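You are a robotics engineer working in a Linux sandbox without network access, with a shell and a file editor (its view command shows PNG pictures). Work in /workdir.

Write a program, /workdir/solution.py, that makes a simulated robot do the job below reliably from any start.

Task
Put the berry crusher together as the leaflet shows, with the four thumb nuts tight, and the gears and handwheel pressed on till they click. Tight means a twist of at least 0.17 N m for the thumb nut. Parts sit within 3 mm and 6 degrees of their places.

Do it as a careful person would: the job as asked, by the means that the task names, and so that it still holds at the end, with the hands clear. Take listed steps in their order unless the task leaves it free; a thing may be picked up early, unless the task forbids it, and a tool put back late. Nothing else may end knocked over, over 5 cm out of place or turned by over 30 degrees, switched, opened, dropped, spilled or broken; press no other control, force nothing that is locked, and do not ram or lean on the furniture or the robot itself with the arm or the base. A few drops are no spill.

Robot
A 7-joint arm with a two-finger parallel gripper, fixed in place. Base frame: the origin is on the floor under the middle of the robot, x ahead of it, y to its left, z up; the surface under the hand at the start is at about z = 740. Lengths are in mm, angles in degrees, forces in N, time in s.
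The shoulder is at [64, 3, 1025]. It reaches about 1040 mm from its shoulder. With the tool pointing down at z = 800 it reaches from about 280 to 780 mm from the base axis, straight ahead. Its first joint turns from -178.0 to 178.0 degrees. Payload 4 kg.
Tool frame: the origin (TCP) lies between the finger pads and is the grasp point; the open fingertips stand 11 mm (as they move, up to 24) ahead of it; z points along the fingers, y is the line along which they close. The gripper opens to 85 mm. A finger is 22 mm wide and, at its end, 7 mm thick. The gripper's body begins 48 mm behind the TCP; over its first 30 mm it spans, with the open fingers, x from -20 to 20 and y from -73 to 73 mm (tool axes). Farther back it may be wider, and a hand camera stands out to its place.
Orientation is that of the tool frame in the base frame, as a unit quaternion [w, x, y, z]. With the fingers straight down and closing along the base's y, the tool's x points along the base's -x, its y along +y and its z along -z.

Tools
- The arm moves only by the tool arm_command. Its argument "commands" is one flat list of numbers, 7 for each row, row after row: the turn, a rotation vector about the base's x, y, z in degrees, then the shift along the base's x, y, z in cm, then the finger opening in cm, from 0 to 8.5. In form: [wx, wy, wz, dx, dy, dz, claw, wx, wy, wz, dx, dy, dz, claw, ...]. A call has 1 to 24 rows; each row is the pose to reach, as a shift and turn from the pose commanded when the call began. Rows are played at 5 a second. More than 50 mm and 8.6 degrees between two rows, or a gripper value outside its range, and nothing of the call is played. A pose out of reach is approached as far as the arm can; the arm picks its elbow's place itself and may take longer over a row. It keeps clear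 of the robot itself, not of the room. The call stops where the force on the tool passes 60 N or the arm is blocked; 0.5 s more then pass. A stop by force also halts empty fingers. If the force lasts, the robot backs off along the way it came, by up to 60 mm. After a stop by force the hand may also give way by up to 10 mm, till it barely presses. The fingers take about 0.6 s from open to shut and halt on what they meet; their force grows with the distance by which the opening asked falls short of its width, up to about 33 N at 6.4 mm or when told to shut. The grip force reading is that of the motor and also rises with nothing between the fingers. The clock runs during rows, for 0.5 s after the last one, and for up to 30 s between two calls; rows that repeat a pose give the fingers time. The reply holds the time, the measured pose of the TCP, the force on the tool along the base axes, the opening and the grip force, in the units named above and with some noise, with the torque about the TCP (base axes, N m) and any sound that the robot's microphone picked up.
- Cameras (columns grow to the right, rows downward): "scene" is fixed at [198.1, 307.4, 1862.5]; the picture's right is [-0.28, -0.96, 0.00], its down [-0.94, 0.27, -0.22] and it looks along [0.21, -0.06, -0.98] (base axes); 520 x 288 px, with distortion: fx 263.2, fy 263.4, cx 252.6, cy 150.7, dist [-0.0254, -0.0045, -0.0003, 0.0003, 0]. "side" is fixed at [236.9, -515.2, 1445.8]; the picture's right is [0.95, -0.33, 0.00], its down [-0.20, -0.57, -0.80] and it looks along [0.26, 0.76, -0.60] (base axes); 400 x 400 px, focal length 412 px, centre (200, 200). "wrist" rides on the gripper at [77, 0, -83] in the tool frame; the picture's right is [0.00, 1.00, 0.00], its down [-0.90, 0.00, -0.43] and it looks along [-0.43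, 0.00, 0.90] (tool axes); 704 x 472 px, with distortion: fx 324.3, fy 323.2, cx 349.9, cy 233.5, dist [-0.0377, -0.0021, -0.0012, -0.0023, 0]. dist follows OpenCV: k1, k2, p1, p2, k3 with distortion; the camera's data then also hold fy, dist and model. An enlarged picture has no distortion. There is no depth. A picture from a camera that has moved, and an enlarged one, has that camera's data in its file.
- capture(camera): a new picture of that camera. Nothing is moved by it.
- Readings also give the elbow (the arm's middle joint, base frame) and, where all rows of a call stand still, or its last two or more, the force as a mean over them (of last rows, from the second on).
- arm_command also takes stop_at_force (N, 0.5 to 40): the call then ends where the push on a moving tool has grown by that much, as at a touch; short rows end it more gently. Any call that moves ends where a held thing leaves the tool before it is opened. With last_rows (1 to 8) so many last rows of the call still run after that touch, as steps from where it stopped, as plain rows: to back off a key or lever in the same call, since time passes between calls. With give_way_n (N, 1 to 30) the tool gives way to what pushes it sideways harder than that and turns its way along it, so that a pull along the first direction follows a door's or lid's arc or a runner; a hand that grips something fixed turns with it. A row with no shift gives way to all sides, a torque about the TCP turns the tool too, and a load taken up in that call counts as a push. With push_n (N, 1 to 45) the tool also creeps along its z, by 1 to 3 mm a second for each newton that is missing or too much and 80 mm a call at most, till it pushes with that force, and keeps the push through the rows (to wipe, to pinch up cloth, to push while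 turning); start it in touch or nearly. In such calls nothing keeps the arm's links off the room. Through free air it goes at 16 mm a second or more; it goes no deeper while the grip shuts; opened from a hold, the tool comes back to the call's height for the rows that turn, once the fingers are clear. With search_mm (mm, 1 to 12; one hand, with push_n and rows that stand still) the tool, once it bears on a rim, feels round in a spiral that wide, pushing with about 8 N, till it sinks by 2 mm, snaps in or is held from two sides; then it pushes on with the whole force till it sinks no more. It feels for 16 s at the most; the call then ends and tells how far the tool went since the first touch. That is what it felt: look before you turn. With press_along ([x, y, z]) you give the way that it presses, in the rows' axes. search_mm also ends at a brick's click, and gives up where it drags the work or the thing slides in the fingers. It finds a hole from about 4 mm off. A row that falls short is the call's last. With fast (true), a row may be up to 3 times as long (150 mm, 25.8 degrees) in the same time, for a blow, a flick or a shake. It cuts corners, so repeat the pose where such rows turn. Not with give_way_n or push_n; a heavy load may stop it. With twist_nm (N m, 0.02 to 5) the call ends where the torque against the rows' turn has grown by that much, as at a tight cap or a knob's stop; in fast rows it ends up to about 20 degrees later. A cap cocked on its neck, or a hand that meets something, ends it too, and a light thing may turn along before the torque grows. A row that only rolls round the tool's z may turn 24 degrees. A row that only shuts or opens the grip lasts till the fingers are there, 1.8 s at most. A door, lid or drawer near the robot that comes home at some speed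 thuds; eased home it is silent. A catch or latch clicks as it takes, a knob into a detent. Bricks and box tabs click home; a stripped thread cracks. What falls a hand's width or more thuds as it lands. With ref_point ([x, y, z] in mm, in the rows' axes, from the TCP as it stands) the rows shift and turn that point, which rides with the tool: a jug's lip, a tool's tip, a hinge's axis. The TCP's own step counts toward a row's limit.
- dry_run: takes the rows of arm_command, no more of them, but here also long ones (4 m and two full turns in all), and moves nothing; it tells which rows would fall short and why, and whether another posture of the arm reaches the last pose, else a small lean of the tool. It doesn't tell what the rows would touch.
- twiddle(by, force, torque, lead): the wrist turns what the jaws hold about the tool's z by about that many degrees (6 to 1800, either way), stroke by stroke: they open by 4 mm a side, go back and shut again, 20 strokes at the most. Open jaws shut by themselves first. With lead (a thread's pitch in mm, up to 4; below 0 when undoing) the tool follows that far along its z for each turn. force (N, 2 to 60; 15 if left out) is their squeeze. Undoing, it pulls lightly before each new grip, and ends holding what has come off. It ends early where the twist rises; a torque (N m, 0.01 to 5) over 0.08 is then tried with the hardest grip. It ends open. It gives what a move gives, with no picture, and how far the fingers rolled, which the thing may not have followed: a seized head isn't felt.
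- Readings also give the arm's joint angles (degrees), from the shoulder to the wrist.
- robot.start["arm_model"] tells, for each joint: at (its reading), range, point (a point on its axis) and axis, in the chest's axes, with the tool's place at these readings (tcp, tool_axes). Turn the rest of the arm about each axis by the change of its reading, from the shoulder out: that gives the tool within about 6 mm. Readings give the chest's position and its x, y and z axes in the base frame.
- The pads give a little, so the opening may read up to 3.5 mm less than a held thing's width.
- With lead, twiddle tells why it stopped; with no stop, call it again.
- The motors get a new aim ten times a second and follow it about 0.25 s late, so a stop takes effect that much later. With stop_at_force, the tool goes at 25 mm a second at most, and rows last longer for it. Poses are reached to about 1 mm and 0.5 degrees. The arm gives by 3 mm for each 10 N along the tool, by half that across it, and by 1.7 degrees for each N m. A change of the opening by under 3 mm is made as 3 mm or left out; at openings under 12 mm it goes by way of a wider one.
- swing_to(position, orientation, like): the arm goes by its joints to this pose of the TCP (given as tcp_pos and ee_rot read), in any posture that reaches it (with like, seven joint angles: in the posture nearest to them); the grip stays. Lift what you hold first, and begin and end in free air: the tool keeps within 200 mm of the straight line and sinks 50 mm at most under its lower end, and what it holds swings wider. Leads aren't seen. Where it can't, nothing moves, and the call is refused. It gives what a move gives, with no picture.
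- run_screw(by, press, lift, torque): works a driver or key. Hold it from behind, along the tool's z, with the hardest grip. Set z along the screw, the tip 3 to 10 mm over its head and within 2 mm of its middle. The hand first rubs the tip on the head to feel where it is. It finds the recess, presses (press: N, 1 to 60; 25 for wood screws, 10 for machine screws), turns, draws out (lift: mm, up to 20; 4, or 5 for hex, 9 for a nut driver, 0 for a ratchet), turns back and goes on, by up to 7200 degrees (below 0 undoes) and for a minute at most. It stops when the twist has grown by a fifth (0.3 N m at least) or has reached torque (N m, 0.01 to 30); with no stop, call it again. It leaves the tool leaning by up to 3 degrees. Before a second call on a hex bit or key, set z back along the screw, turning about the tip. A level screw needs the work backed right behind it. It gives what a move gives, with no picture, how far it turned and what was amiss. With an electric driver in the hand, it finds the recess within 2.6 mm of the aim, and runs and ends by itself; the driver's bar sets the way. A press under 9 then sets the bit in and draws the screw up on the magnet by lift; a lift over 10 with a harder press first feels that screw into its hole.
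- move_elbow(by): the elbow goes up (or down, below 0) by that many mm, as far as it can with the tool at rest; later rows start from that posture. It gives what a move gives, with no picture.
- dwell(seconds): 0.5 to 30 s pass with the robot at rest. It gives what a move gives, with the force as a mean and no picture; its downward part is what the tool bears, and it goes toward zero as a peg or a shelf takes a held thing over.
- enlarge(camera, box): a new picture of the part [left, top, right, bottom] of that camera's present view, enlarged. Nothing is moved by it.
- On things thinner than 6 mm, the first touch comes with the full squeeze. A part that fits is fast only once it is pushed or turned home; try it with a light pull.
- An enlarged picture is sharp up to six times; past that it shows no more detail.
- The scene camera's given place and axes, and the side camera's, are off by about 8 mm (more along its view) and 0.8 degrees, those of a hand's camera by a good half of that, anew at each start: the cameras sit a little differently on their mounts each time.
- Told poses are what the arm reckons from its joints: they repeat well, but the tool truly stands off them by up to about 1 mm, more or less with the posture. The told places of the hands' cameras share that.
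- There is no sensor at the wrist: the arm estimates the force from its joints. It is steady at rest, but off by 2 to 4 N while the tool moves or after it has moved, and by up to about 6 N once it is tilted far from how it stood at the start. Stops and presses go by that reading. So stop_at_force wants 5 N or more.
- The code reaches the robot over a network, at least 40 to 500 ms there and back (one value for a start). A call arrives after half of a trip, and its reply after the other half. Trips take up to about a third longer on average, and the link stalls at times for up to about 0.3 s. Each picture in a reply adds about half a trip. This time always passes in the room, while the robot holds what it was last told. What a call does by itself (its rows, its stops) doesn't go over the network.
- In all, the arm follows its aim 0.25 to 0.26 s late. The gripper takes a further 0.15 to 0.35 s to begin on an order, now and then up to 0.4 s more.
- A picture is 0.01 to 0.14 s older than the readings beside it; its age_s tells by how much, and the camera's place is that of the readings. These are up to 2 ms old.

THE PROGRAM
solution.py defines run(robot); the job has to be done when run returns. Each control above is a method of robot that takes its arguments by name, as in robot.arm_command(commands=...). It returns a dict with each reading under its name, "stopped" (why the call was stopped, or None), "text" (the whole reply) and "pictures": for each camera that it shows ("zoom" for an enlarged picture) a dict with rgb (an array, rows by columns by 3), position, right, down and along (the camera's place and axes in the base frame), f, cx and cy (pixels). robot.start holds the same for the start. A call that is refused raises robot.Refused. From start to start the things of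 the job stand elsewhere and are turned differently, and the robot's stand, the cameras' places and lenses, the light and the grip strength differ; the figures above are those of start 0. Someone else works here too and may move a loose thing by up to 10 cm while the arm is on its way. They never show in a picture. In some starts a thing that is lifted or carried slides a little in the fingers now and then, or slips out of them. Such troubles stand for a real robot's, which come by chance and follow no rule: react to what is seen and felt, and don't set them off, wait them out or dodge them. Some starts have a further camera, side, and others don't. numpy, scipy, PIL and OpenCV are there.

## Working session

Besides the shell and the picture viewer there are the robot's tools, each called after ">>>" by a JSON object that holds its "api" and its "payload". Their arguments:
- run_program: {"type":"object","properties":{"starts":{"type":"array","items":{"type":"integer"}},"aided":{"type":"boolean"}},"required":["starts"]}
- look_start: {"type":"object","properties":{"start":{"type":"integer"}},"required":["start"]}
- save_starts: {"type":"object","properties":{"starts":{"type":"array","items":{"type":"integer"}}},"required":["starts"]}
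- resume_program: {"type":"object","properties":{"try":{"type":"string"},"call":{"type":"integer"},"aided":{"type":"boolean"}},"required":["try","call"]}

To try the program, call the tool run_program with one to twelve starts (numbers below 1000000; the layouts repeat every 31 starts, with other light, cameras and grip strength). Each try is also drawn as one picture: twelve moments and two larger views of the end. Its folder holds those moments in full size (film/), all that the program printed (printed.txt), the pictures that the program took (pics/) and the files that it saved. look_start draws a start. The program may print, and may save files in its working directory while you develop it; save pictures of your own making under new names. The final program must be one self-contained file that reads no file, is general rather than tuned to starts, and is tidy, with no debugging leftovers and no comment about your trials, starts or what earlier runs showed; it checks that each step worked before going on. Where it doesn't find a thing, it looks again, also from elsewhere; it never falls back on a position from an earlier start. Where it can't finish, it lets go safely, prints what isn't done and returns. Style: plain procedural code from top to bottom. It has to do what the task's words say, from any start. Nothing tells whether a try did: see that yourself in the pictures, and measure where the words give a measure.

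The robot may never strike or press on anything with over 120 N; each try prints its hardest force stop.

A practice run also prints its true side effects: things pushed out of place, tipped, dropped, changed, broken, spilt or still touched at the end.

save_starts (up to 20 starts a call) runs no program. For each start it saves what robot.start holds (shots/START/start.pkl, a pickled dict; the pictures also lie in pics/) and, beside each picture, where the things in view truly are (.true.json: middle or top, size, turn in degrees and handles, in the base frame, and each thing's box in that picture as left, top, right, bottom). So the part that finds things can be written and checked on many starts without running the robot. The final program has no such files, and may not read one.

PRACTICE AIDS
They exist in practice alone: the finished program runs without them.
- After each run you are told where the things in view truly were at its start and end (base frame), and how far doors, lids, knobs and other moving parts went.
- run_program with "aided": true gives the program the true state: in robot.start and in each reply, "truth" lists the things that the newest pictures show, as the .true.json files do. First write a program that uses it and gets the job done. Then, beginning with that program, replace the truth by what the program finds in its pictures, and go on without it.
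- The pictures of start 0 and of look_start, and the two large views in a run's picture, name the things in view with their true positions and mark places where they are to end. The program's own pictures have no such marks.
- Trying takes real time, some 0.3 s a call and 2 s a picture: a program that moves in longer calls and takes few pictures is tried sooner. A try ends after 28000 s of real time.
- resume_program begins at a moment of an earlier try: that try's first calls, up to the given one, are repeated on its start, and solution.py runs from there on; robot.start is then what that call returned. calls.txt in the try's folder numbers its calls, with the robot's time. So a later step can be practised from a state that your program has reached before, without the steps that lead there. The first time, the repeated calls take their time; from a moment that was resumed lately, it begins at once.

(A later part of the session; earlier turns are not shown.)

```bash
cd /workdir && cat src/10_geom.py src/20_solids.py src/30_vision.py
```

```text
"""Assemble the berry crusher as its leaflet shows.

Every part is a small solid model whose edges are fitted to pictures of the wrist camera.
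A pose is a 4 x 4 matrix in the base frame; lengths are in mm and angles in degrees.
"""
import heapq
from itertools import product
from types import SimpleNamespace

import cv2
import numpy as np
from scipy import ndimage
from scipy.optimize import least_squares
from scipy.spatial.transform import Rotation

X, Y, Z = np.eye(3)
S = SimpleNamespace()


# ---------------------------------------------------------------- geometry

def unit(v):
    v = np.asarray(v, float)
    return v / np.maximum(np.linalg.norm(v, axis=-1, keepdims=True), 1e-12)


def norm(v):
    return float(np.linalg.norm(v))


def wrap(angle, period=360.0):
    return (angle + period / 2) % period - period / 2


def rotation(vector):
    return cv2.Rodrigues(np.radians(np.asarray(vector, float)))[0]


def rotation_vector(matrix):
    return Rotation.from_matrix(matrix[:3, :3]).as_rotvec(degrees=True)


def pose(place=(0, 0, 0), axes=None):
    T = np.eye(4)
    T[:3, 3] = place
    if axes is not None:
        T[:3, :3] = axes
    return T


def shift(x=0.0, y=0.0, z=0.0):
    return pose((x, y, z))


def turn(axis, angle):
    return pose(axes=rotation(np.asarray(axis) * angle))


def flat_pose(x, y, z, yaw):
    return shift(x, y, z) @ turn(Z, yaw)


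def inverse(T):
    return pose(-T[:3, :3].T @ T[:3, 3], T[:3, :3].T)


def apply(T, points):
    return np.asarray(points, float) @ T[:3, :3].T + T[:3, 3]


def heading(v):
    return float(np.degrees(np.arctan2(v[1], v[0])))


def direction(angle):
    return np.array([np.cos(np.radians(angle)), np.sin(np.radians(angle)), 0.0])


def angle_between(a, b):
    return float(np.degrees(np.arccos(np.clip(unit(a) @ unit(b), -1, 1))))


# ---------------------------------------------------------------- solid models

def prism(outline, axis, low, high):
    """A convex solid, given as its two end polygons."""
    outline = np.array(outline, float)
    return np.array([np.insert(outline, axis, level, axis=1) for level in (low, high)])


def box(x0, x1, y0, y1, z0, z1):
    return prism([(x0, y0), (x1, y0), (x1, y1), (x0, y1)], 2, z0, z1)


def circle(radius, middle=(0, 0), sides=32):
    a = np.arange(sides) * 2 * np.pi / sides
    return np.column_stack([np.cos(a), np.sin(a)]) * radius + middle


def cylinder(radius, low, high, middle=(0, 0), axis=2, sides=32):
    return prism(circle(radius, middle, sides), axis, low, high)


def ring(radius, z, middle=(0, 0), sides=20):
    return np.insert(circle(radius, middle, sides), 2, z, axis=1)


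def mirrored(solids, *axes):
    for axis in axes:
        solids = solids + [s * (1 - 2 * np.eye(3)[axis]) for s in solids]
    return solids


def planes_of(solid):
    """Outward normals and offsets of the side faces, then of the two ends."""
    low, high = solid
    ahead = np.roll(solid, -1, axis=1)
    normals = np.vstack([np.cross(ahead[1] - low, high - ahead[0]),
                         np.cross(solid - solid.mean(1, keepdims=True), ahead - solid).sum(1)])
    on = np.vstack([low, low[0], high[0]])
    normals = unit(normals)
    normals *= np.sign(((on - solid.mean((0, 1))) * normals).sum(1))[:, None]
    return normals, (normals * on).sum(1)


def inside(planes, points, margin=0.0):
    hit = np.zeros(len(points), bool)
    for normals, offsets in planes:
        hit |= (points @ normals.T - offsets < margin).all(1)
    return hit


def hidden(planes, points, eye):
    """Which points lie behind one of the solids, as seen from the eye."""
    rays = unit(eye - points)
    far = np.linalg.norm(eye - points, axis=1)
    out = np.zeros(len(points), bool)
    for normals, offsets in planes:
        rate = rays @ normals.T
        t = (offsets - 0.03 - points @ normals.T) / np.where(abs(rate) < 1e-9, 1e-9, rate)
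        enter = np.where(rate < 0, t, 0).max(1).clip(0)
        leave = np.minimum(np.where(rate > -1e-9, t, np.inf).min(1), far)
        out |= leave - enter > 0.25
    return out


def make_model(solids, loops=(), step=3.0, plain=()):
    """Sample the edges of a union of solids and of closed lines; plain solids only hide things."""
    planes = [planes_of(s) for s in list(solids) + list(plain)]
    edges = []
    for solid, (normals, _) in zip(solids, planes):
        n = solid.shape[1]
        for i in range(n):
            j = (i + 1) % n
            edges += [(solid[0, i], solid[0, j], normals[i], normals[n]),
                      (solid[1, i], solid[1, j], normals[i], normals[n + 1]),
                      (solid[0, j], solid[1, j], normals[i], normals[j])]
    for loop in loops:
        edges += [(a, b, np.zeros(3), np.zeros(3)) for a, b in zip(loop, np.roll(loop, -1, axis=0))]
    rows = []
    for a, b, first, second in edges:
        count = max(1, round(norm(b - a) / step))
        rows += [(a + (b - a) * (k + 0.5) / count, unit(b - a), first, second) for k in range(count)]
    points, tangents, first, second = np.array(rows).transpose(1, 0, 2)
    bend = (first * second).sum(1, keepdims=True)
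    past_first = inside(planes, points + 0.2 * unit(first - second * bend) - 0.02 * second)
    past_second = inside(planes, points + 0.2 * unit(second - first * bend) - 0.02 * first)
    covered = inside(planes, points + 0.2 * unit(first + second))
    keep = ~first.any(1) | ~(past_first | past_second) | (covered & (past_first != past_second))
    corners = np.vstack([s.reshape(-1, 3) for s in list(solids) + list(plain)])
    return SimpleNamespace(corners=corners, low=corners.min(0), high=corners.max(0), planes=planes, points=points[keep],
                           tangents=tangents[keep], first=first[keep], second=second[keep], smooth=bend[keep, 0] > 0.9)


def placed_planes(planes, T):
    return [(n @ T[:3, :3].T, d + n @ (T[:3, :3].T @ T[:3, 3])) for n, d in planes]


# ---------------------------------------------------------------- pictures and edge fitting

def make_view(picture):
    """A picture with its camera; self.cover lists the solids that may hide things in it."""
    axes = np.column_stack([picture['right'], picture['down'], picture['along']])
    rgb = np.ascontiguousarray(picture['rgb'])
    tone = cv2.GaussianBlur(rgb.astype(np.float32), (0, 0), 0.7)
    grain = float(np.median(abs(tone[:, 2:] - tone[:, :-2]))) / 2
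    told = pose(picture['position'], Rotation.from_matrix(axes).as_matrix())
    return SimpleNamespace(rgb=rgb, tone=tone, grain=max(grain, 0.15), told=told, T=told, cover=[], channels={},
                           focal=np.array([picture['f'], picture.get('fy', picture['f'])], float),
                           centre=np.array([picture['cx'], picture['cy']]) - 0.5,
                           dist=np.array(picture.get('dist', np.zeros(5)), float))


def project(view, points):
    p = apply(inverse(view.T), points)
    x, y = np.moveaxis(p[..., :2] / np.maximum(p[..., 2:], 1.0), -1, 0).clip(-1.6, 1.6)
    k1, k2, p1, p2, k3 = view.dist
    r2 = x * x + y * y
    k = 1 + r2 * (k1 + r2 * (k2 + r2 * k3))
    xy = [x * k + 2 * p1 * x * y + p2 * (r2 + 2 * x * x), y * k + p1 * (r2 + 2 * y * y) + 2 * p2 * x * y]
    return np.where(p[..., 2:] > 1, np.stack(xy, -1) * view.focal + view.centre, -1e4)


def on_level(view, pixels, z):
    """Where the rays through these pixels meet the level z."""
    xy = (np.array(pixels, float).reshape(-1, 1, 2) - view.centre) / view.focal
    xy = cv2.undistortPoints(xy, np.eye(3), view.dist)[:, 0]
    rays = np.column_stack([xy, np.ones(len(xy))]) @ view.T[:3, :3].T
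    return view.T[:3, 3] + rays * ((z - view.T[2, 3]) / rays[:, 2:])


def in_picture(view, pixels, margin=3):
    return ((pixels > margin) & (pixels < np.array(view.rgb.shape[1::-1]) - 1 - margin)).all(-1)


def sample(image, pixels):
    pixels = pixels.astype(np.float32)
    return cv2.remap(image, pixels[..., 0], pixels[..., 1], cv2.INTER_LINEAR, borderMode=cv2.BORDER_REPLICATE)


def visible_edges(view, model, T, cover=()):
    """The model's edge points that the view shows: index, place, pixel and normal in the picture."""
    eye = apply(inverse(T), view.T[:3, 3])
    to_eye = eye - model.points
    facing = (to_eye * model.first).sum(1) * (to_eye * model.second).sum(1)
    index = np.flatnonzero((~model.smooth | (facing < 0)) & in_picture(view, project(view, apply(T, model.points))))
    index = index[~hidden(model.planes, model.points[index], eye)]
    index = index[~hidden(view.cover + list(cover), apply(T, model.points[index]), view.T[:3, 3])]
    points = apply(T, model.points[index])
    pixels = project(view, points)
    along = project(view, points + 0.2 * model.tangents[index] @ T[:3, :3].T) - pixels
    scale = view.focal[0] / apply(inverse(view.T), points)[:, 2]
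    keep = np.linalg.norm(along, axis=1) > 0.04 * scale
    along = unit(along[keep])
    return SimpleNamespace(index=index[keep], points=points[keep], pixels=pixels[keep], along=along,
                           normals=along[:, ::-1] * [1, -1], scale=scale[keep])


def edge_profiles(view, edges, reach):
    """Edge strength across each edge point, pixel by pixel, in units of the picture's grain."""
    steps = np.arange(-reach - 1, reach + 2)
    across = edges.pixels[:, None] + steps[None, :, None] * edges.normals[:, None]
    strips = [sample(view.tone, across + k * edges.along[:, None]) for k in (-3, -1.5, 0, 1.5, 3)]
    mean = sum(strips) / 5
    slope = np.linalg.norm(mean[:, 2:] - mean[:, :-2], axis=2) / 2
    drift = np.linalg.norm(strips[4] + strips[3] - strips[1] - strips[0], axis=2)[:, 1:-1] / 9
    return np.maximum(slope - 0.8 * drift, 0) / view.grain * in_picture(view, across[:, 1:-1], 1)


def nearest_edges(profiles, spread):
    """Offset (pixels) and weight of the likeliest edge in each profile."""
    left, mid, right = profiles[:, :-2], profiles[:, 1:-1], profiles[:, 2:]
    steps = np.arange(mid.shape[1]) - mid.shape[1] // 2
    offsets = steps + ((left - right) / np.minimum(2 * (left - 2 * mid + right), -1e-6)).clip(-0.5, 0.5)
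    strength = np.where((mid >= left) & (mid > right) & (mid > 2), mid, 0)
    best = (np.sqrt(strength) * np.exp(-0.5 * (offsets / spread[:, None]) ** 2)).argmax(1)
    rows = np.arange(len(mid))
    found = strength[rows, best]
    return offsets[rows, best], found / (found + 4)


def twists(T, shifts=(), turns=()):
    """Free motions of a thing: shifts along, and turns about, axes of the frame T."""
    rows = [np.r_[np.zeros(3), T[:3, :3] @ a] for a in shifts]
    for a in turns:
        w = np.radians(T[:3, :3] @ a)
        rows.append(np.r_[w, np.cross(T[:3, 3], w)])
    return np.array(rows)


def displaced(T, motions, amounts):
    w, v = np.split(np.asarray(amounts) @ motions, 2)
    return pose(T[:3, 3] + np.cross(w, T[:3, 3]) + v, rotation(np.degrees(w)) @ T[:3, :3])


def pixel_rates(view, edges, motions):
    """How far each edge point moves in the picture for one unit of each motion."""
    moved = edges.points + 0.05 * (np.cross(motions[:, None, :3], edges.points) + motions[:, None, 3:])
    return (project(view, moved) - edges.pixels) / 0.05


def edge_rates(view, edges, motions):
    return (pixel_rates(view, edges, motions) * edges.normals).sum(2).T


def edge_channels(tone, grain):
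    """Edge strength from 0 to 1 at each pixel, for each of eight directions of the edge's normal."""
    gx, gy = (cv2.Sobel(tone, cv2.CV_32F, *order, scale=1 / 8) for order in ((1, 0), (0, 1)))
    xx, xy, yy = (cv2.GaussianBlur((a * b).sum(2), (0, 0), 0.8) for a, b in ((gx, gx), (gx, gy), (gy, gy)))
    sharp = np.sqrt((xx - yy) ** 2 + 4 * xy ** 2)
    strength = np.maximum(np.sqrt(sharp) / grain - 1.5, 0)
    strength /= strength + 6
    cos, sin = (xx - yy) / (sharp + 1e-6), 2 * xy / (sharp + 1e-6)
    return [strength * np.maximum(cos * float(np.cos(a)) + sin * float(np.sin(a)), 0) ** 2
            for a in np.arange(8) * np.pi / 4]


def channel_of(normals):
    return np.rint(np.arctan2(normals[..., 1], normals[..., 0]) / np.pi * 8).astype(int) % 8


def widened_channels(view, radius):
    if not view.channels:
        view.channels[0] = np.array(edge_channels(view.tone, view.grain))
    if radius not in view.channels:
        disc = cv2.getStructuringElement(cv2.MORPH_ELLIPSE, (radius | 1, radius | 1))
        view.channels[radius] = np.array([cv2.GaussianBlur(cv2.dilate(c, disc), (0, 0), radius / 2)
                                          for c in view.channels[0]])
    return view.channels[radius]


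def coarse_fit(views, model, T, motions, spans, cover=()):
    """Try a grid of displacements within the spans; gives the pose that meets the most edges, and its score."""
    count = {1: 41, 2: 25, 3: 15, 4: 9}.get(len(spans), 5)
    grid = np.stack(np.meshgrid(*[np.linspace(-s, s, count) for s in spans]), -1).reshape(-1, len(spans))
    total, used = -1e-4 * ((grid / spans) ** 2).sum(1), 5
    for view in views:
        edges = visible_edges(view, model, T, cover)
        if len(edges.index) < 5:
            continue
        rates = pixel_rates(view, edges, motions)
        cell = np.median((np.linalg.norm(rates, axis=2).T * spans).max(1)) / (count - 1)
        maps = widened_channels(view, int(np.clip(round(cell), 1, 12)))
        stride = 1 + len(edges.index) // 250
        channels = channel_of(edges.normals)
        for i in range(0, len(channels), stride):
            u, v = np.rint(edges.pixels[i] + grid @ rates[:, i]).astype(int).T
            total += maps[channels[i], v.clip(0, maps.shape[1] - 1), u.clip(0, maps.shape[2] - 1)] * stride
        used += len(channels)
    return displaced(T, motions, grid[total.argmax()]), total.max() / used


def edge_equations(view, model, T, motions, spread, cover=()):
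    """Weighted rows and right sides that pull the model onto edges within about spread mm."""
    edges = visible_edges(view, model, T, cover)
    if len(edges.index) < 3:
        return np.zeros((0, len(motions))), np.zeros(0), np.zeros(0)
    width = np.maximum(spread * edges.scale, 0.9)
    offsets, weights = nearest_edges(edge_profiles(view, edges, int(2.5 * width.max()) + 2), width)
    met = np.minimum(1.4 * weights, 1) * (abs(offsets) < 1.3 * width)
    weights = np.sqrt(weights) / (1 + (offsets / width) ** 2) / np.maximum(0.25 * edges.scale, 0.7)
    return edge_rates(view, edges, motions) * weights[:, None], offsets * weights, met


def fine_fit(views, model, T, motions, cover=(), spreads=(1.5, 1.0, 0.7, 0.5, 0.35, 0.35), slack=20.0):
    """Pull the model onto the nearest edges; gives the pose and the share of its edges that are met.

    The slack tells, for each motion, about how far the true pose may be from the given one.
    """
    gone, stiffness = np.zeros(len(motions)), np.ones(len(motions)) / np.square(slack)
    for spread in spreads:
        rows, sides, met = (np.concatenate(a) for a in zip(*[
            edge_equations(view, model, T, motions, spread, cover) for view in views]))
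        trust = min(1, 60 / max(len(met), 1))
        step = np.linalg.solve(trust * rows.T @ rows + np.diag(stiffness + 0.05), trust * rows.T @ sides - stiffness * gone)
        T, gone = displaced(T, motions, step), gone + step
    return T, met.sum() / max(len(met), 25)
```

```bash
cd /workdir && cat src/40_parts.py src/50_motion.py
```

```text
# ---------------------------------------------------------------- the crusher and the hand
# The frame's axes: x along the rollers toward the gears, y to the back, z up from the bench.

WALL_X, ROLLER_Y, ROLLER_Z, STUD_Y, STUD_TOP, WALL_TOP = 68.0, 21.5, 89.5, 58.0, 132.0, 97.0


def frame_model():
    post = prism([(-5.9, 70), (5.9, 70), (5.9, 94), (4, WALL_TOP), (-4, WALL_TOP), (-5.9, 94)], 0, 62.1, 73.9)
    cheek = prism([(37.1, 70), (71.8, 70), (71.8, WALL_TOP), (39, WALL_TOP), (37.1, 94)], 0, 62.1, 73.9)
    stud = [cylinder(2.9, WALL_TOP, STUD_TOP - 1.5, (WALL_X, STUD_Y), sides=20),
            np.array([ring(2.9, STUD_TOP - 1.5, (WALL_X, STUD_Y)), ring(1.8, STUD_TOP - 0.3, (WALL_X, STUD_Y))])]
    channel = [box(56.2, 62.1, 41.2, 43.4, 53.7, 96), box(56.2, 62.1, 52.2, 54.3, 53.7, 96)]
    return make_model([box(-99.8, 99.8, -84.8, 84.8, 0, 5)] + mirrored([box(-40, 40, 72, 75.2, 5, 10.8)], 1)
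                      + mirrored([box(62.1, 73.9, -71.8, 71.8, 5, 70), post], 0)
                      + mirrored([cheek] + stud + channel, 0, 1))


def rectangle(a, b, z):
    return np.array([(-a, -b, z), (a, -b, z), (a, b, z), (-a, b, z)], float)


def rounded_rectangle(a, b, radius, z):
    return np.array([np.sign(corner) * (a - radius, b - radius, 0) + radius * direction(90 * k + t) + z * Z
                     for k, corner in enumerate(((1, 1, 0), (-1, 1, 0), (-1, -1, 0), (1, -1, 0)))
                     for t in np.linspace(0, 90, 6)])


def gear_model(teeth, tip):
    root = tip - 2.55
    tooth = prism([(root - 0.3, -1.75), (tip, -0.9), (tip, 0.9), (root - 0.3, 1.75)], 2, 0, 12)
    return make_model([cylinder(root, 0, 12, sides=2 * teeth), cylinder(12, 12, 20.4)]
                      + [apply(turn(Z, 360 * k / teeth), tooth) for k in range(teeth)], [ring(5.25, 20.4)], step=2.5)


def roller_model(long):
    steps = [(19.5, -56, 56), (6, -80, -56), (6, 56, 81), (5, 81, 101.7)] + [(4, 101.7, 121.7)] * long
    return make_model([cylinder(radius, low, high, axis=0, sides=24) for radius, low, high in steps])


def make_kinds():
    """The kinds of things on the bench, the most distinctive first."""
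    bearing = ([box(-10.4, 10.4, -14.9, 14.9, 0, 13.5)] + mirrored([box(6.7, 10.4, 14.9, 18, 0, 26)], 0, 1)
               + mirrored([prism([(6.4, 13.5), (14.9, 13.5), (14.9, 26), (8.5, 26), (6.4, 23)], 0, -10.4, 10.4)], 1))
    bar = [box(-9.8, 9.8, -72, 72, 0, 16)] + mirrored([prism([(17.7, 16), (72, 16), (72, 22), (21, 22)], 0, -9.8, 9.8)], 1)
    hopper = [box(-73, 73, -66, 66, 66, 88), np.array([rectangle(55.5, 36.4, 26), rectangle(73, 66, 66)]),
              box(-55.5, 55.5, -36.4, 36.4, 0, 26), box(-77.8, 77.8, -17, 17, 0, 3)]
    pan = np.array([rounded_rectangle(52.8, 69.9, 11.5, z) for z in (3, 39.5)])
    wheel = [cylinder(45.2, 0, 12, sides=48), cylinder(11.7, 12, 21.8), cylinder(9.1, 18, 48, (36, 0), sides=24),
             np.array([ring(9.1, 48, (36, 0), 24), ring(6, 53, (36, 0), 24)])]
    nut = [cylinder(12.55, 5.5, 18.8), cylinder(8.4, 0, 5.5)]
    wheel_rings = [ring(4.2, 21.8), ring(36.2, 13.5, sides=48), ring(43.4, 13.5, sides=48)]
    leaflet = prism([(0, 0), (168, 258), (168, 0)], 0, -210, 210)
    # name: model, number, height at rest, turn that repeats its shape, level of its plainest outline, colour
    table = {
        'frame': (frame_model(), 0, 0, 180, 5, 'green'),
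        'leaflet': (make_model([], [leaflet[[0, 1, 1, 0], [0, 0, 1, 1]]], 8, [leaflet]), 1, 0, 360, 0, 'paper'),
        'red roller': (roller_model(True), 1, 19.3, 360, 0, 'red'),
        'blue roller': (roller_model(False), 1, 19.3, 360, 0, 'blue'),
        'wheel': (make_model(wheel, wheel_rings), 1, 0, 360, 12, 'black'),
        'hopper': (make_model(hopper, [rectangle(71, 64, 88)]), 1, 0, 180, 88, None),
        'pan': (make_model([pan], [rounded_rectangle(51.3, 68.4, 10, 39.5)]), 1, 0, 180, 39.5, None),
        'guard': (make_model([box(-61, 61, -2.9, 2.9, 0, 40)], step=2), 2, 4, 180, 40, 'paper'),
        'bar': (make_model(bar, [ring(4, 22, (0, y)) for y in (-STUD_Y, STUD_Y)], step=2), 2, 0, 180, 22, None),
        'blue gear': (gear_model(27, 26.85), 1, 0, 360 / 27, 12, 'blue'),
        'red gear': (gear_model(18, 18.25), 1, 0, 360 / 18, 12, 'red'),
        'bearing': (make_model(bearing, step=1.5), 4, 0, 180, 26, 'bronze'),
        'nut': (make_model(nut, [ring(3.3, 18.8)], step=1.5), 4, 0, 0, 18.8, 'black'),
        'rack': (make_model([box(-35, 35, -40, 40, 0, 17.5)], step=2), 0, 0, 180, 17.5, None),
    }
    fields = ('model', 'number', 'rest', 'period', 'level', 'colour')
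    return {name: SimpleNamespace(name=name, **dict(zip(fields, row))) for name, row in table.items()}


def fingertip(opening):
    """How far the fingertips stand ahead of the TCP."""
    return 23.8 - 0.009 * (opening / 2 - 4) ** 2


def finger_solids(opening):
    y, z = opening / 2, fingertip(opening)
    reach = 66 + 0.1 * opening
    return mirrored([box(-11, 11, y, y + 6.7, z - 38, z), box(-8, 8, y + 6.7, y + 13.5, z - 38, z - 6.5),
                     prism([(y + 2, z - 37), (y + 18, z - 37), (y + 31, z - 45), (reach, -80), (8, -80)], 0, -19, 19)], 1)


def hand_solids(opening):
    reach = 64 + 0.1 * opening
    return finger_solids(opening) + [
        box(-14, 14, -reach, reach, -96, -70), box(-20, 20, -42, 42, -104, -49),
        cylinder(40, -190, -100, sides=12), cylinder(48, -355, -190, sides=12), box(-57, -32, -18, 18, -122, -83),
        prism([(64, -95), (89, -83), (101, -106), (76, -118), (35, -126), (35, -112)], 1, -22, 22),
        box(30, 79, -45, 45, -168, -137)]


# ---------------------------------------------------------------- moving the arm

class Trouble(Exception):
    """A step did not go as it should."""


def take_readings(reply):
    if 'tcp_pos' in reply:
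        w, x, y, z = reply['ee_rot']
        S.tool = pose(reply['tcp_pos'], Rotation.from_quat([x, y, z, w]).as_matrix())
        S.force, S.moment = np.array(reply['contact_force'], float), np.array(reply['moment'], float)
        S.width = reply['width']
        S.joints = np.array(reply['joint angles'], float)
    return reply


def read_arm(start):
    arm = start['arm_model']
    shoulder, elbow, wrist = (np.array(arm['point'][i]) for i in (1, 3, 5))
    S.shoulder = np.array(start['chest position']) + (*arm['point'][0][:2], shoulder[2])
    S.upper_arm, S.forearm, S.hand = norm(elbow - shoulder), norm(wrist - elbow), norm(arm['tcp'] - wrist)


def posture(T):
    """Joint angles for a tool pose with the elbow up, and the reach (mm) that is left to spare."""
    wrist = T[:3, 3] - S.hand * T[:3, 2] - S.shoulder
    a, b, d = S.upper_arm, S.forearm, norm(wrist)
    lift = np.degrees(np.arccos(np.clip((a * a + d * d - b * b) / (2 * a * d), -1, 1)))
    bend = np.degrees(np.arccos(np.clip((d * d - a * a - b * b) / (2 * a * b), -1, 1)))
    swing, lean = heading(wrist), angle_between(wrist, Z) - lift
    M = (rotation(Z * swing) @ rotation(Y * (lean + bend))).T @ T[:3, :3] @ rotation(Z * 180)
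    roll, pitch = -heading(M[:, 2]), angle_between(M[:, 2], Z)
    if abs(roll) > 90 and pitch < 40:
        roll, pitch = wrap(roll + 180), -pitch
    spin = -heading((rotation(Y * -pitch) @ rotation(Z * roll) @ M)[:, 0])
    return np.array([swing, lean, 0, bend, roll, pitch, spin]), a + b - d


def strain(T):
    """Zero for a comfortable pose, growing toward the arm's limits; infinite beyond them."""
    q, spare = posture(T)
    if spare < 6 or q[3] > 141 or abs(q[4]) > 135 or abs(q[5]) > 113 or abs(q[6]) > 168 or abs(q[0]) > 168:
        return np.inf
    return float(np.sum(np.maximum([(35 - spare) / 15, (q[3] - 132) / 8, (q[5] - 100) / 12, (abs(q[6]) - 145) / 20,
                                    (20 - q[5]) / 20 * min(1, abs(q[4]) / 20)], 0)))


def hand_pose(place, roll, lean=(0, 0)):
    """A tool pose by its roll (0: camera outward) and its lean (outward, to the left) from straight down."""
    bearing = heading(np.asarray(place) - S.shoulder)
    return pose(place, rotation(Z * bearing) @ rotation((lean[1], -lean[0], 0)) @ rotation(Z * roll) @ rotation(X * 180))


def hand_terms(T, spin=None):
    """Bearing, radius, height, roll and lean of a tool pose; the roll counts from where joint 7 is at zero."""
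    offset = T[:3, 3] - S.shoulder
    M = rotation(Z * -heading(offset)) @ T[:3, :3]
    tilt = unit(np.cross(-Z, M[:, 2])) * angle_between(-Z, M[:, 2])
    roll = heading(rotation(-tilt) @ M[:, 0])
    q = posture(T)[0] if spin is None else spin
    near = q[6] + q[4] * np.cos(np.radians(q[5]))
    return np.array([heading(offset), norm(offset[:2]), T[2, 3], near + wrap(roll - near), -tilt[1], tilt[0]])


def from_terms(terms):
    bearing, radius, z, roll, *lean = terms
    return hand_pose((*(S.shoulder + radius * direction(bearing))[:2], z), roll, lean)


def line(start, end, step=45.0, angle=8.0):
    """Poses along the straight way from one tool pose to another."""
    offset, spin = end[:3, 3] - start[:3, 3], rotation_vector(end[:3, :3] @ start[:3, :3].T)
    count = int(max(1, np.ceil(norm(offset) / step), np.ceil(norm(spin) / angle)))
    return [pose(start[:3, 3] + offset * t, rotation(spin * t) @ start[:3, :3]) for t in np.arange(1, count + 1) / count]


def raised(T, by):
    return shift(z=by) @ T


def play(poses, **options):
    """Run through tool poses at the present opening; gives the last reply."""
    for first in range(0, len(poses), 20):
        chunk = poses[first:first + 20]
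        rows = [[*rotation_vector(T[:3, :3] @ S.aim[:3, :3].T), *(T[:3, 3] - S.aim[:3, 3]) / 10, S.opening / 10]
                for T in chunk]
        reply = take_readings(S.robot.arm_command(commands=np.round(rows, 4).ravel().tolist(), **options))
        felt_its_way = 'push_n' in options or 'give_way_n' in options
        short = norm(S.tool[:3, 3] - chunk[-1][:3, 3]) > 4 + 0.4 * norm(S.force)
        S.aim = S.tool if reply['stopped'] or short or felt_its_way else chunk[-1]
        if reply['stopped']:
            break
    return reply


def go(*targets, step=45.0, **options):
    """Straight moves through free air."""
    poses = [S.aim]
    for T in targets:
        poses += line(poses[-1], T, step)
    reply = play(poses[1:] + poses[-1:], **options)
    if reply['stopped'] or norm(S.tool[:3, 3] - targets[-1][:3, 3]) > 8:
        raise Trouble(f"the hand did not get through ({reply['stopped'] or 'out of reach'})")


def set_opening(opening):
    S.opening = float(np.clip(opening, 0, 85))
    return play([S.aim] * 3)


def within_reach(T):
    """The pose itself, or the nearest one toward the shoulder that the arm can take."""
    for _ in range(60):
        if posture(T)[1] >= 12:
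            break
        T = pose(-5 * direction(heading(T[:3, 3] - S.shoulder))) @ T
    return T


def arc(start, end):
    """Poses that carry the tool round the shoulder, rolling it the way that joint 7 allows."""
    a, b = hand_terms(start, S.joints), hand_terms(end)
    change = b - a
    change[0] = wrap(change[0])
    way = np.hypot(np.radians(change[0]) * max(a[1], b[1]), norm(change[1:3]))
    count = int(max(1, way / 35, (abs(change[0] + change[3]) + norm(change[4:])) / 7)) + 1
    return [within_reach(from_terms(a + change * t)) for t in np.arange(1, count + 1) / count]


def swing(T):
    """Go to a pose in free air in the posture with the elbow up."""
    x, y, z, w = Rotation.from_matrix(T[:3, :3]).as_quat().tolist()
    take_readings(S.robot.swing_to(position=T[:3, 3].tolist(), orientation=[w, x, y, z], like=posture(T)[0].tolist()))
    S.aim = S.tool


def creep(T, way, run, tolerance):
    """Come to a pose along a way in short steps, aiming off sideways as far as the arm's friction asks.

    Gives that offset.
    """
    offset = np.zeros(3)
    for _ in range(4):
        for left in np.linspace(run, 0, 4):
            P = pose(-way * left) @ T
            go(pose(offset) @ P)
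            error = P[:3, 3] - S.tool[:3, 3]
            error -= way * (error @ way)
            log('    creep', round(left), error)
            if left:
                offset = (offset + 0.6 * error * (left < run)).clip(-2, 2)
        if norm(error) < tolerance:
            break
        offset = (offset + 0.6 * error).clip(-2, 2)
    return offset
```

```bash
cd /workdir && cat src/60_find.py src/65_detect.py
```

```text
# ---------------------------------------------------------------- looking

def wrist_view(picture):
    view = make_view(picture)
    view.T = view.told @ S.mount_error
    view.tool, view.width = S.tool, S.width
    view.cover = placed_planes([(n, d + 1.2) for n, d in map(planes_of, finger_solids(S.width))], S.tool)
    return view


def look():
    return wrist_view(S.robot.capture(camera='wrist')['pictures']['wrist'])


def look_closely(view, points, margin=12):
    """An enlarged picture of the part of the present view that holds these points."""
    pixels = project(view, points)
    size = np.array(view.rgb.shape[1::-1])
    half = np.maximum((np.ptp(pixels, axis=0) / 2 + margin) / size, 1 / 10).max() * size
    if half[0] > 0.4 * size[0]:
        return view
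    middle = np.clip((pixels.min(0) + pixels.max(0)) / 2, half, size - half)
    edges = [int(e) for e in (*(middle - half), *(middle + half))]
    return wrist_view(S.robot.enlarge(camera='wrist', box=edges)['pictures']['zoom'])


def viewpoint(target, distance, roll, lean=(0, 0)):
    """A tool pose from which the camera sees the target beside the fingers."""
    sight = rotation(Y * -13) @ Z * distance + S.mount[:3, 3]
    T = hand_pose(target, roll, lean)
    for _ in range(6):
        T = hand_pose(target - T[:3, :3] @ sight, roll, lean)
    return T


def colour_mask(view, colour):
    """Pixels of a plain colour, once the light's tint and strength are taken out."""
    r, g, b = np.moveaxis((view.tone + 3) / S.tint, -1, 0)
    beige = (abs(r / g - 1.09) < 0.06) & (abs(b / g - 0.8) < 0.05) & (g > 70)
    light = np.percentile(g[beige], 70) if beige.mean() > 0.02 else 150
    tests = {'green': lambda: (g > 1.22 * r) & (g > 1.08 * b) & (g > 16),
             'red': lambda: (r > 1.7 * g) & (g < 1.45 * b) & (r > 0.3 * light),
             'blue': lambda: (b > 1.35 * r) & (b > 1.1 * g) & (b > 0.23 * light),
             'bronze': lambda: (r > 1.2 * g) & (r < 2.2 * g) & (g > 1.55 * b) & (r > 0.27 * light),
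             'black': lambda: (g < 0.7 * light) & (b > 0.84 * g) & (r < 1.25 * g) & (g < 1.12 * r) & (b < 1.2 * r),
             'paper': lambda: (g > 0.8 * light) & (b > 0.85 * g) & (b < g) & (r < 1.15 * g),
             'beige': lambda: beige & (g > 0.6 * light)}
    return tests[colour]().astype(np.uint8)


def green_patch(view):
    """The middle of the largest green patch that could be the frame, or None."""
    mask = cv2.morphologyEx(colour_mask(view, 'green'), cv2.MORPH_CLOSE, np.ones((5, 5)))
    best = (3000, None)
    for contour in cv2.findContours(mask, cv2.RETR_EXTERNAL, cv2.CHAIN_APPROX_SIMPLE)[0]:
        outline = on_level(view, contour, S.bench + 30)[:, :2].astype(np.float32)
        middle, sides, _ = cv2.minAreaRect(outline)
        area = cv2.contourArea(outline)
        if area > best[0] and max(sides) < 400 and 250 < norm(middle - S.shoulder[:2]) < 900:
            best = (area, np.array([*middle, S.bench + 50]))
    return best[1]


def flat_motions(T):
    return twists(T, (X, Y), (Z,))


def frame_in(view):
    """The frame's pose, but for half a turn, from one view; None if it is not there."""
    middle = green_patch(view)
    if middle is None:
        return None
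    model = S.kinds['frame'].model
    guesses = [flat_pose(*middle[:2], S.bench, yaw) for yaw in range(0, 180, 10)]
    T = max((coarse_fit([view], model, G, flat_motions(G), (28, 28, 5)) for G in guesses), key=lambda fit: fit[1])[0]
    T = coarse_fit([view], model, T, twists(T, (X, Y, Z), (Z,)), (4, 4, 8, 2))[0]
    T, met = fine_fit([view], model, T, twists(T, (X, Y, Z), (Z,)), spreads=(3, 2, 1.5, 1, 0.7))
    return T if met > 0.45 else None


def sweep_poses():
    return [hand_pose(S.shoulder * (1, 1, 0) + 480 * direction(bearing) + (S.bench + 380) * Z, 90)
            for bearing in (30, 60, 90, 120, 0, -30, -60, -90)]


def find_frame():
    """Take up a posture with the elbow up over the green frame and find its pose roughly."""
    pictures = S.robot.start['pictures']
    patches = [green_patch(make_view(pictures[name])) for name in ('scene', 'wrist', 'side') if name in pictures]
    hints = [within_reach(viewpoint(p, 350, 90)) for p in patches if p is not None]
    for T in hints + sweep_poses():
        try:
            if abs(wrap(S.joints[2])) > 30 or S.joints[1] < 0:
                swing(T)
            travel(T, 300)
        except S.robot.Refused:
            continue
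        patch = green_patch(look())
        if patch is not None:
            travel(within_reach(viewpoint(patch, 320, 90)), 250)
            frame = frame_in(look())
            if frame is not None:
                return frame
    raise Trouble('the frame was not found')


def adjust_camera(views, frame):
    """Solve for the camera's true place on the hand, and for the frame, from views all round the frame."""
    model = S.kinds['frame'].model
    located = []
    for view in views:
        motions = twists(raised(frame, 60), (X, Y, Z), (Z,))
        T = coarse_fit([view], model, frame, motions[:3], (14, 14, 14))[0]
        T = coarse_fit([view], model, T, motions, (3, 3, 4, 2))[0]
        T, met = fine_fit([view], model, T, twists(raised(T, 60), (X, Y, Z), (X, Y, Z)), spreads=(2, 1.5, 1, .7, .5, .4))
        if met > 0.5:
            located.append((view.told, inverse(view.T) @ T))
    if len(located) < 4:
        raise Trouble('the frame was not seen from enough sides')
    corners = np.array([(x, y, z) for x in (-70, 70) for y in (-70, 70) for z in (0, 100)], float)

    def misfit(x):
        error, F = pose(x[:3], rotation(x[3:6])), flat_pose(*x[6:])
        gaps = [(apply(told @ error @ seen, corners) - apply(F, corners)).ravel() for told, seen in located]
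        return np.concatenate(gaps + [x[:3] / 5, x[3:6], [(x[8] - S.bench) / 2]])

    x = least_squares(misfit, np.r_[np.zeros(6), frame[:3, 3], heading(frame[:3, 0])], loss='soft_l1', f_scale=0.5).x
    if np.median(abs(misfit(x))) > 0.8:
        raise Trouble('the views of the frame disagree')
    return pose(x[:3], rotation(x[3:6])), flat_pose(*x[6:])


def lettering(views, frame):
    """How white the base plate is where its word FRONT should be."""
    points = apply(frame, [(x, y, 5) for x in np.arange(-18, 18, 0.7) for y in np.arange(-83, -76, 0.7)])
    solids = placed_planes(S.kinds['frame'].model.planes, frame)
    shares = []
    for view in views:
        pixels = project(view, points)
        seen = in_picture(view, pixels) & ~hidden(solids + view.cover, points + 0.3 * Z, view.T[:3, 3])
        if seen.sum() > 150:
            shares.append(np.ptp(np.percentile(sample(view.tone, pixels[seen][None])[0, :, 0], (10, 90))))
    return np.median(shares) if shares else 0.0


def bench_tint(views):
    """How the light tints things, told by the beige bench round the frame."""
    places = np.array([S.frame[:3, 3] + radius * direction(a) for radius in (150, 180, 210) for a in range(0, 360, 3)])
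    pixels = [project(view, places) for view in views]
    colours = np.vstack([sample(view.tone, p[None])[0, in_picture(view, p)] + 3 for view, p in zip(views, pixels)])
    colours = colours[colours[:, 1] > np.median(colours[:, 1]) * 0.8]
    return (np.median(colours / colours[:, 1:2], axis=0) / (1.09, 1, 0.8)).astype(np.float32)


def calibrate():
    frame = find_frame()
    middle = frame[:3, 3] + 55 * Z
    views = []
    for distance, roll, lean in ((300, 150, (22, 0)), (235, 90, (5, 0)), (290, 90, (12, -25)), (260, 0, (12, 0)),
                                 (290, -90, (12, 25)), (235, -90, (5, 0)), (270, -150, (8, 0))):
        poses = (viewpoint(middle, distance, roll, (lean[0] + more, lean[1])) for more in (0, 8, 16, 24))
        T = next((T for T in poses if strain(T) < np.inf), None)
        if T is not None:
            travel(T, 180)
            views.append(look())
    S.mount_error, frame = adjust_camera(views, frame)
    for view in views:
        view.T = view.told @ S.mount_error
    S.frame = max((frame, frame @ turn(Z, 180)), key=lambda F: lettering(views, F))
    S.bench = S.frame[2, 3]
    S.mount = S.mount @ S.mount_error
    S.tint = bench_tint(views)


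def survey_views():
    """Overlapping pictures of the bench, swept round the shoulder on both sides of the frame."""
    middle = heading(S.frame[:3, 3] - S.shoulder)
    views = []
    for offset in range(-72, 73, 16):
        target = S.shoulder * (1, 1, 0) + 570 * direction(middle + offset) + S.bench * Z
        travel(within_reach(viewpoint(target, 450, 90)), 300, opening=85)
        views.append(look())
    return views


def begin(robot):
    S.robot = robot
    take_readings(robot.start)
    read_arm(robot.start)
    S.aim, S.opening = S.tool, 85.0
    S.bench = 740.0
    S.tint = np.ones(3, np.float32)
    S.kinds, S.hands, S.things, S.held, S.lost_near = make_kinds(), {}, [], None, None
    S.mount = inverse(S.tool) @ make_view(robot.start['pictures']['wrist']).told
    S.mount_error = np.eye(4)


# ---------------------------------------------------------------- finding the loose parts

CELL, PRESENT = 2.0, 0.4


def open_pixels(view):
    """Pixels that the hand does not hide."""
    mask = np.ones(view.rgb.shape[:2], np.uint8)
    for solid in hand_solids(view.width)[:8]:
        corners = project(view, apply(view.tool, solid.reshape(-1, 3)))
        cv2.fillConvexPoly(mask, cv2.convexHull(corners[corners[:, 0] > -9000].astype(np.int32)), 0)
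    return cv2.erode(mask, np.ones((9, 9)))


def level_maps(views, places, colour):
    """What the views agree on at a level grid of places: edges in eight directions, a colour, and bare bench."""
    total, weights = np.zeros((10, *places.shape[:2]), np.float32), 0.01
    for view in views:
        pixels = project(view, places)
        steepness = unit(view.T[:3, 3] - places)[..., 2] ** 8
        weight = (in_picture(view, pixels, 6) * sample(open_pixels(view), pixels) * steepness).astype(np.float32)
        total[:8] += weight * np.array(edge_channels(sample(view.tone, pixels), view.grain))
        total[8] += weight * (sample(colour_mask(view, colour), pixels) if colour else 1)
        total[9] += weight * sample(colour_mask(view, 'beige'), pixels)
        weights = weights + weight
    return total / weights


def gathered(maps, layers, offsets):
    """For every cell, the mean of the given layers at the given offsets (mm) from it."""
    cells = np.rint(offsets[:, :2] / CELL).astype(int)
    total = np.zeros(maps.shape[1:], np.float32)
    rows, columns = total.shape
    for layer, (u, v) in zip(layers, cells):
        if abs(u) < columns and abs(v) < rows:
            total[max(0, -v):rows - max(0, v), max(0, -u):columns - max(0, u)] += \
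                maps[layer, max(0, v):rows + min(0, v), max(0, u):columns + min(0, u)]
    return total / len(cells)


def thinned(items, count):
    return items[np.linspace(0, len(items) - 1, min(count, len(items))).astype(int)]


def colour_points(kind):
    """Points of a thing, on the level of its outline, that should show its colour."""
    x, y = np.meshgrid(*np.linspace(kind.model.low[:2], kind.model.high[:2], 23).T)
    points = np.column_stack([x.ravel(), y.ravel(), np.full(x.size, max(kind.level - 1.5, 1.5))])
    return thinned(points[inside(kind.model.planes, points, -1)], 41)


def candidates(kind, views, middle, reach, count):
    """The likeliest poses of a kind of thing at rest on the bench, within reach of a middle."""
    model = kind.model
    outline = thinned(np.flatnonzero((abs(model.points[:, 2] - kind.level) < 0.1) & (abs(model.tangents[:, 2]) < 0.1)), 71)
    size = np.linalg.norm(model.points[outline, :2], axis=1).max()
    steps = np.arange(-reach - size, reach + size, CELL)
    places = np.stack(np.broadcast_arrays(middle[0] + steps, middle[1] + steps[:, None], S.bench + kind.rest + kind.level), -1)
    maps = level_maps(views, places, kind.colour)
    yaws = np.linspace(0, kind.period, int(kind.period * min(size, 100) / 220) + 1, endpoint=False)
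    best, best_yaw, patch = np.zeros(maps.shape[1:]), np.zeros(maps.shape[1:]), colour_points(kind)
    for yaw in yaws if kind.name != 'wheel' else [0]:
        R = turn(Z, yaw)
        score = gathered(maps, channel_of(apply(R, np.cross(model.tangents[outline], Z))), apply(R, model.points[outline]))
        if kind.colour:
            score *= gathered(maps, [8] * len(patch), apply(R, patch))
        best_yaw[score > best] = yaw
        best = np.maximum(best, score)
    best *= np.minimum(3 * ndimage.uniform_filter(maps[9], int((2 * size + 40) / CELL)), 1)
    best *= np.linalg.norm(places[..., :2] - middle[:2], axis=2) < reach
    peaks = np.argwhere((best == ndimage.maximum_filter(best, 11)) & (best > 0.02))
    poses = (flat_pose(*places[v, u, :2], S.bench + kind.rest, best_yaw[v, u])
             for v, u in sorted(peaks, key=lambda peak: -best[tuple(peak)]))
    return [T for T, _ in zip((T for T in poses if not overlaps(kind, T)), range(count))]


def footprint(kind, T):
    return cv2.convexHull(apply(T, kind.model.corners)[:, :2].astype(np.float32))


def overlaps(kind, T):
    """Whether a thing in this pose would stand where one of the known things stands."""
    own = footprint(kind, T)
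    others = [footprint(thing.kind, thing.T) for thing in S.things if thing.kind.name != 'rack']
    return any(cv2.intersectConvexConvex(own, other)[0] > 0.25 * min(cv2.contourArea(own), cv2.contourArea(other))
               for other in others)


def cover_for(T, but=None):
    """The solids of the known things near a pose."""
    return [plane for thing in S.things if thing is not but and thing is not S.held and norm(thing.T[:2, 3] - T[:2, 3]) < 260
            for plane in placed_planes(thing.kind.model.planes, thing.T)]


def colour_share(kind, views, T):
    shares = []
    for view in views:
        pixels = project(view, apply(T, colour_points(kind)))[None]
        seen = (in_picture(view, pixels) * sample(open_pixels(view), pixels)) > 0
        shares += list(sample(colour_mask(view, kind.colour), pixels)[seen]) if kind.colour else [1]
    return np.mean(shares) if shares else 0.0


def rest_motions(kind, T):
    return twists(pose(T[:3, 3]), (X, Y), (Z,) if kind.period else ())


def confirm(kind, views, T):
    """Fit a candidate to the views that see it best; gives its pose and a score from 0 to 1."""
    def sight(view):
        pixels = project(view, apply(T, thinned(kind.model.points, 30)))[None]
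        return np.mean(in_picture(view, pixels) * sample(open_pixels(view), pixels)) * unit(view.T[:3, 3] - T[:3, 3])[2]
    views = sorted(views, key=sight)[-3:]
    size = abs(kind.model.points[:, :2]).max()
    spins = range(0, 360, 20) if kind.name == 'wheel' else (0, 180) if 'roller' in kind.name else (0,)
    spans = (30, 30, 5) if kind.name == 'leaflet' else (5, 5, 10 if kind.name == 'wheel' else 300 / size)
    motions = rest_motions(kind, T)
    T = max((coarse_fit(views, kind.model, T @ turn(Z, spin), motions, spans[:len(motions)]) for spin in spins),
            key=lambda fit: fit[1])[0]
    T, met = fine_fit(views, kind.model, T, rest_motions(kind, T), spreads=(3, 2, 1.5, 1, 1))
    return T, met * (1.5 if 'gear' in kind.name else 1) * min(1, 0.2 + 1.3 * colour_share(kind, views, T))


def detect(kind, views, middle, reach, number):
    """Add up to so many things of a kind to the known things; gives them."""
    fits = [confirm(kind, views, T) for T in candidates(kind, views, middle, reach, number + 3)]
    found = []
    for T, score in sorted(fits, key=lambda fit: -fit[1]):
        log(kind.name, apply(inverse(S.frame), T[:3, 3]).round(), round(heading(T[:3, 0])), round(score, 2), overlaps(kind, T))
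        if score > 0.4 and len(found) < number and not overlaps(kind, T):
            found.append(SimpleNamespace(kind=kind, T=T, seated=False))
            S.things.append(found[-1])
    return found


def survey():
    """Find the leaflet and all the parts."""
    S.things = [SimpleNamespace(kind=S.kinds['frame'], T=S.frame, seated=True)]
    views = survey_views()
    for kind in S.kinds.values():
        if kind.number:
            detect(kind, views, S.frame[:3, 3], 620, kind.number)
    S.used_bench = cv2.convexHull(np.vstack([footprint(thing.kind, thing.T) for thing in S.things]))
    guards = loose('guard')
    if len(guards) == 2:
        middle = (guards[0].T[:3, 3] + guards[1].T[:3, 3]) / 2
        S.things.append(SimpleNamespace(kind=S.kinds['rack'], T=pose((*middle[:2], S.bench), guards[0].T[:3, :3]), seated=False))


def loose(name):
    return [thing for thing in S.things if thing.kind.name == name and not thing.seated]
```

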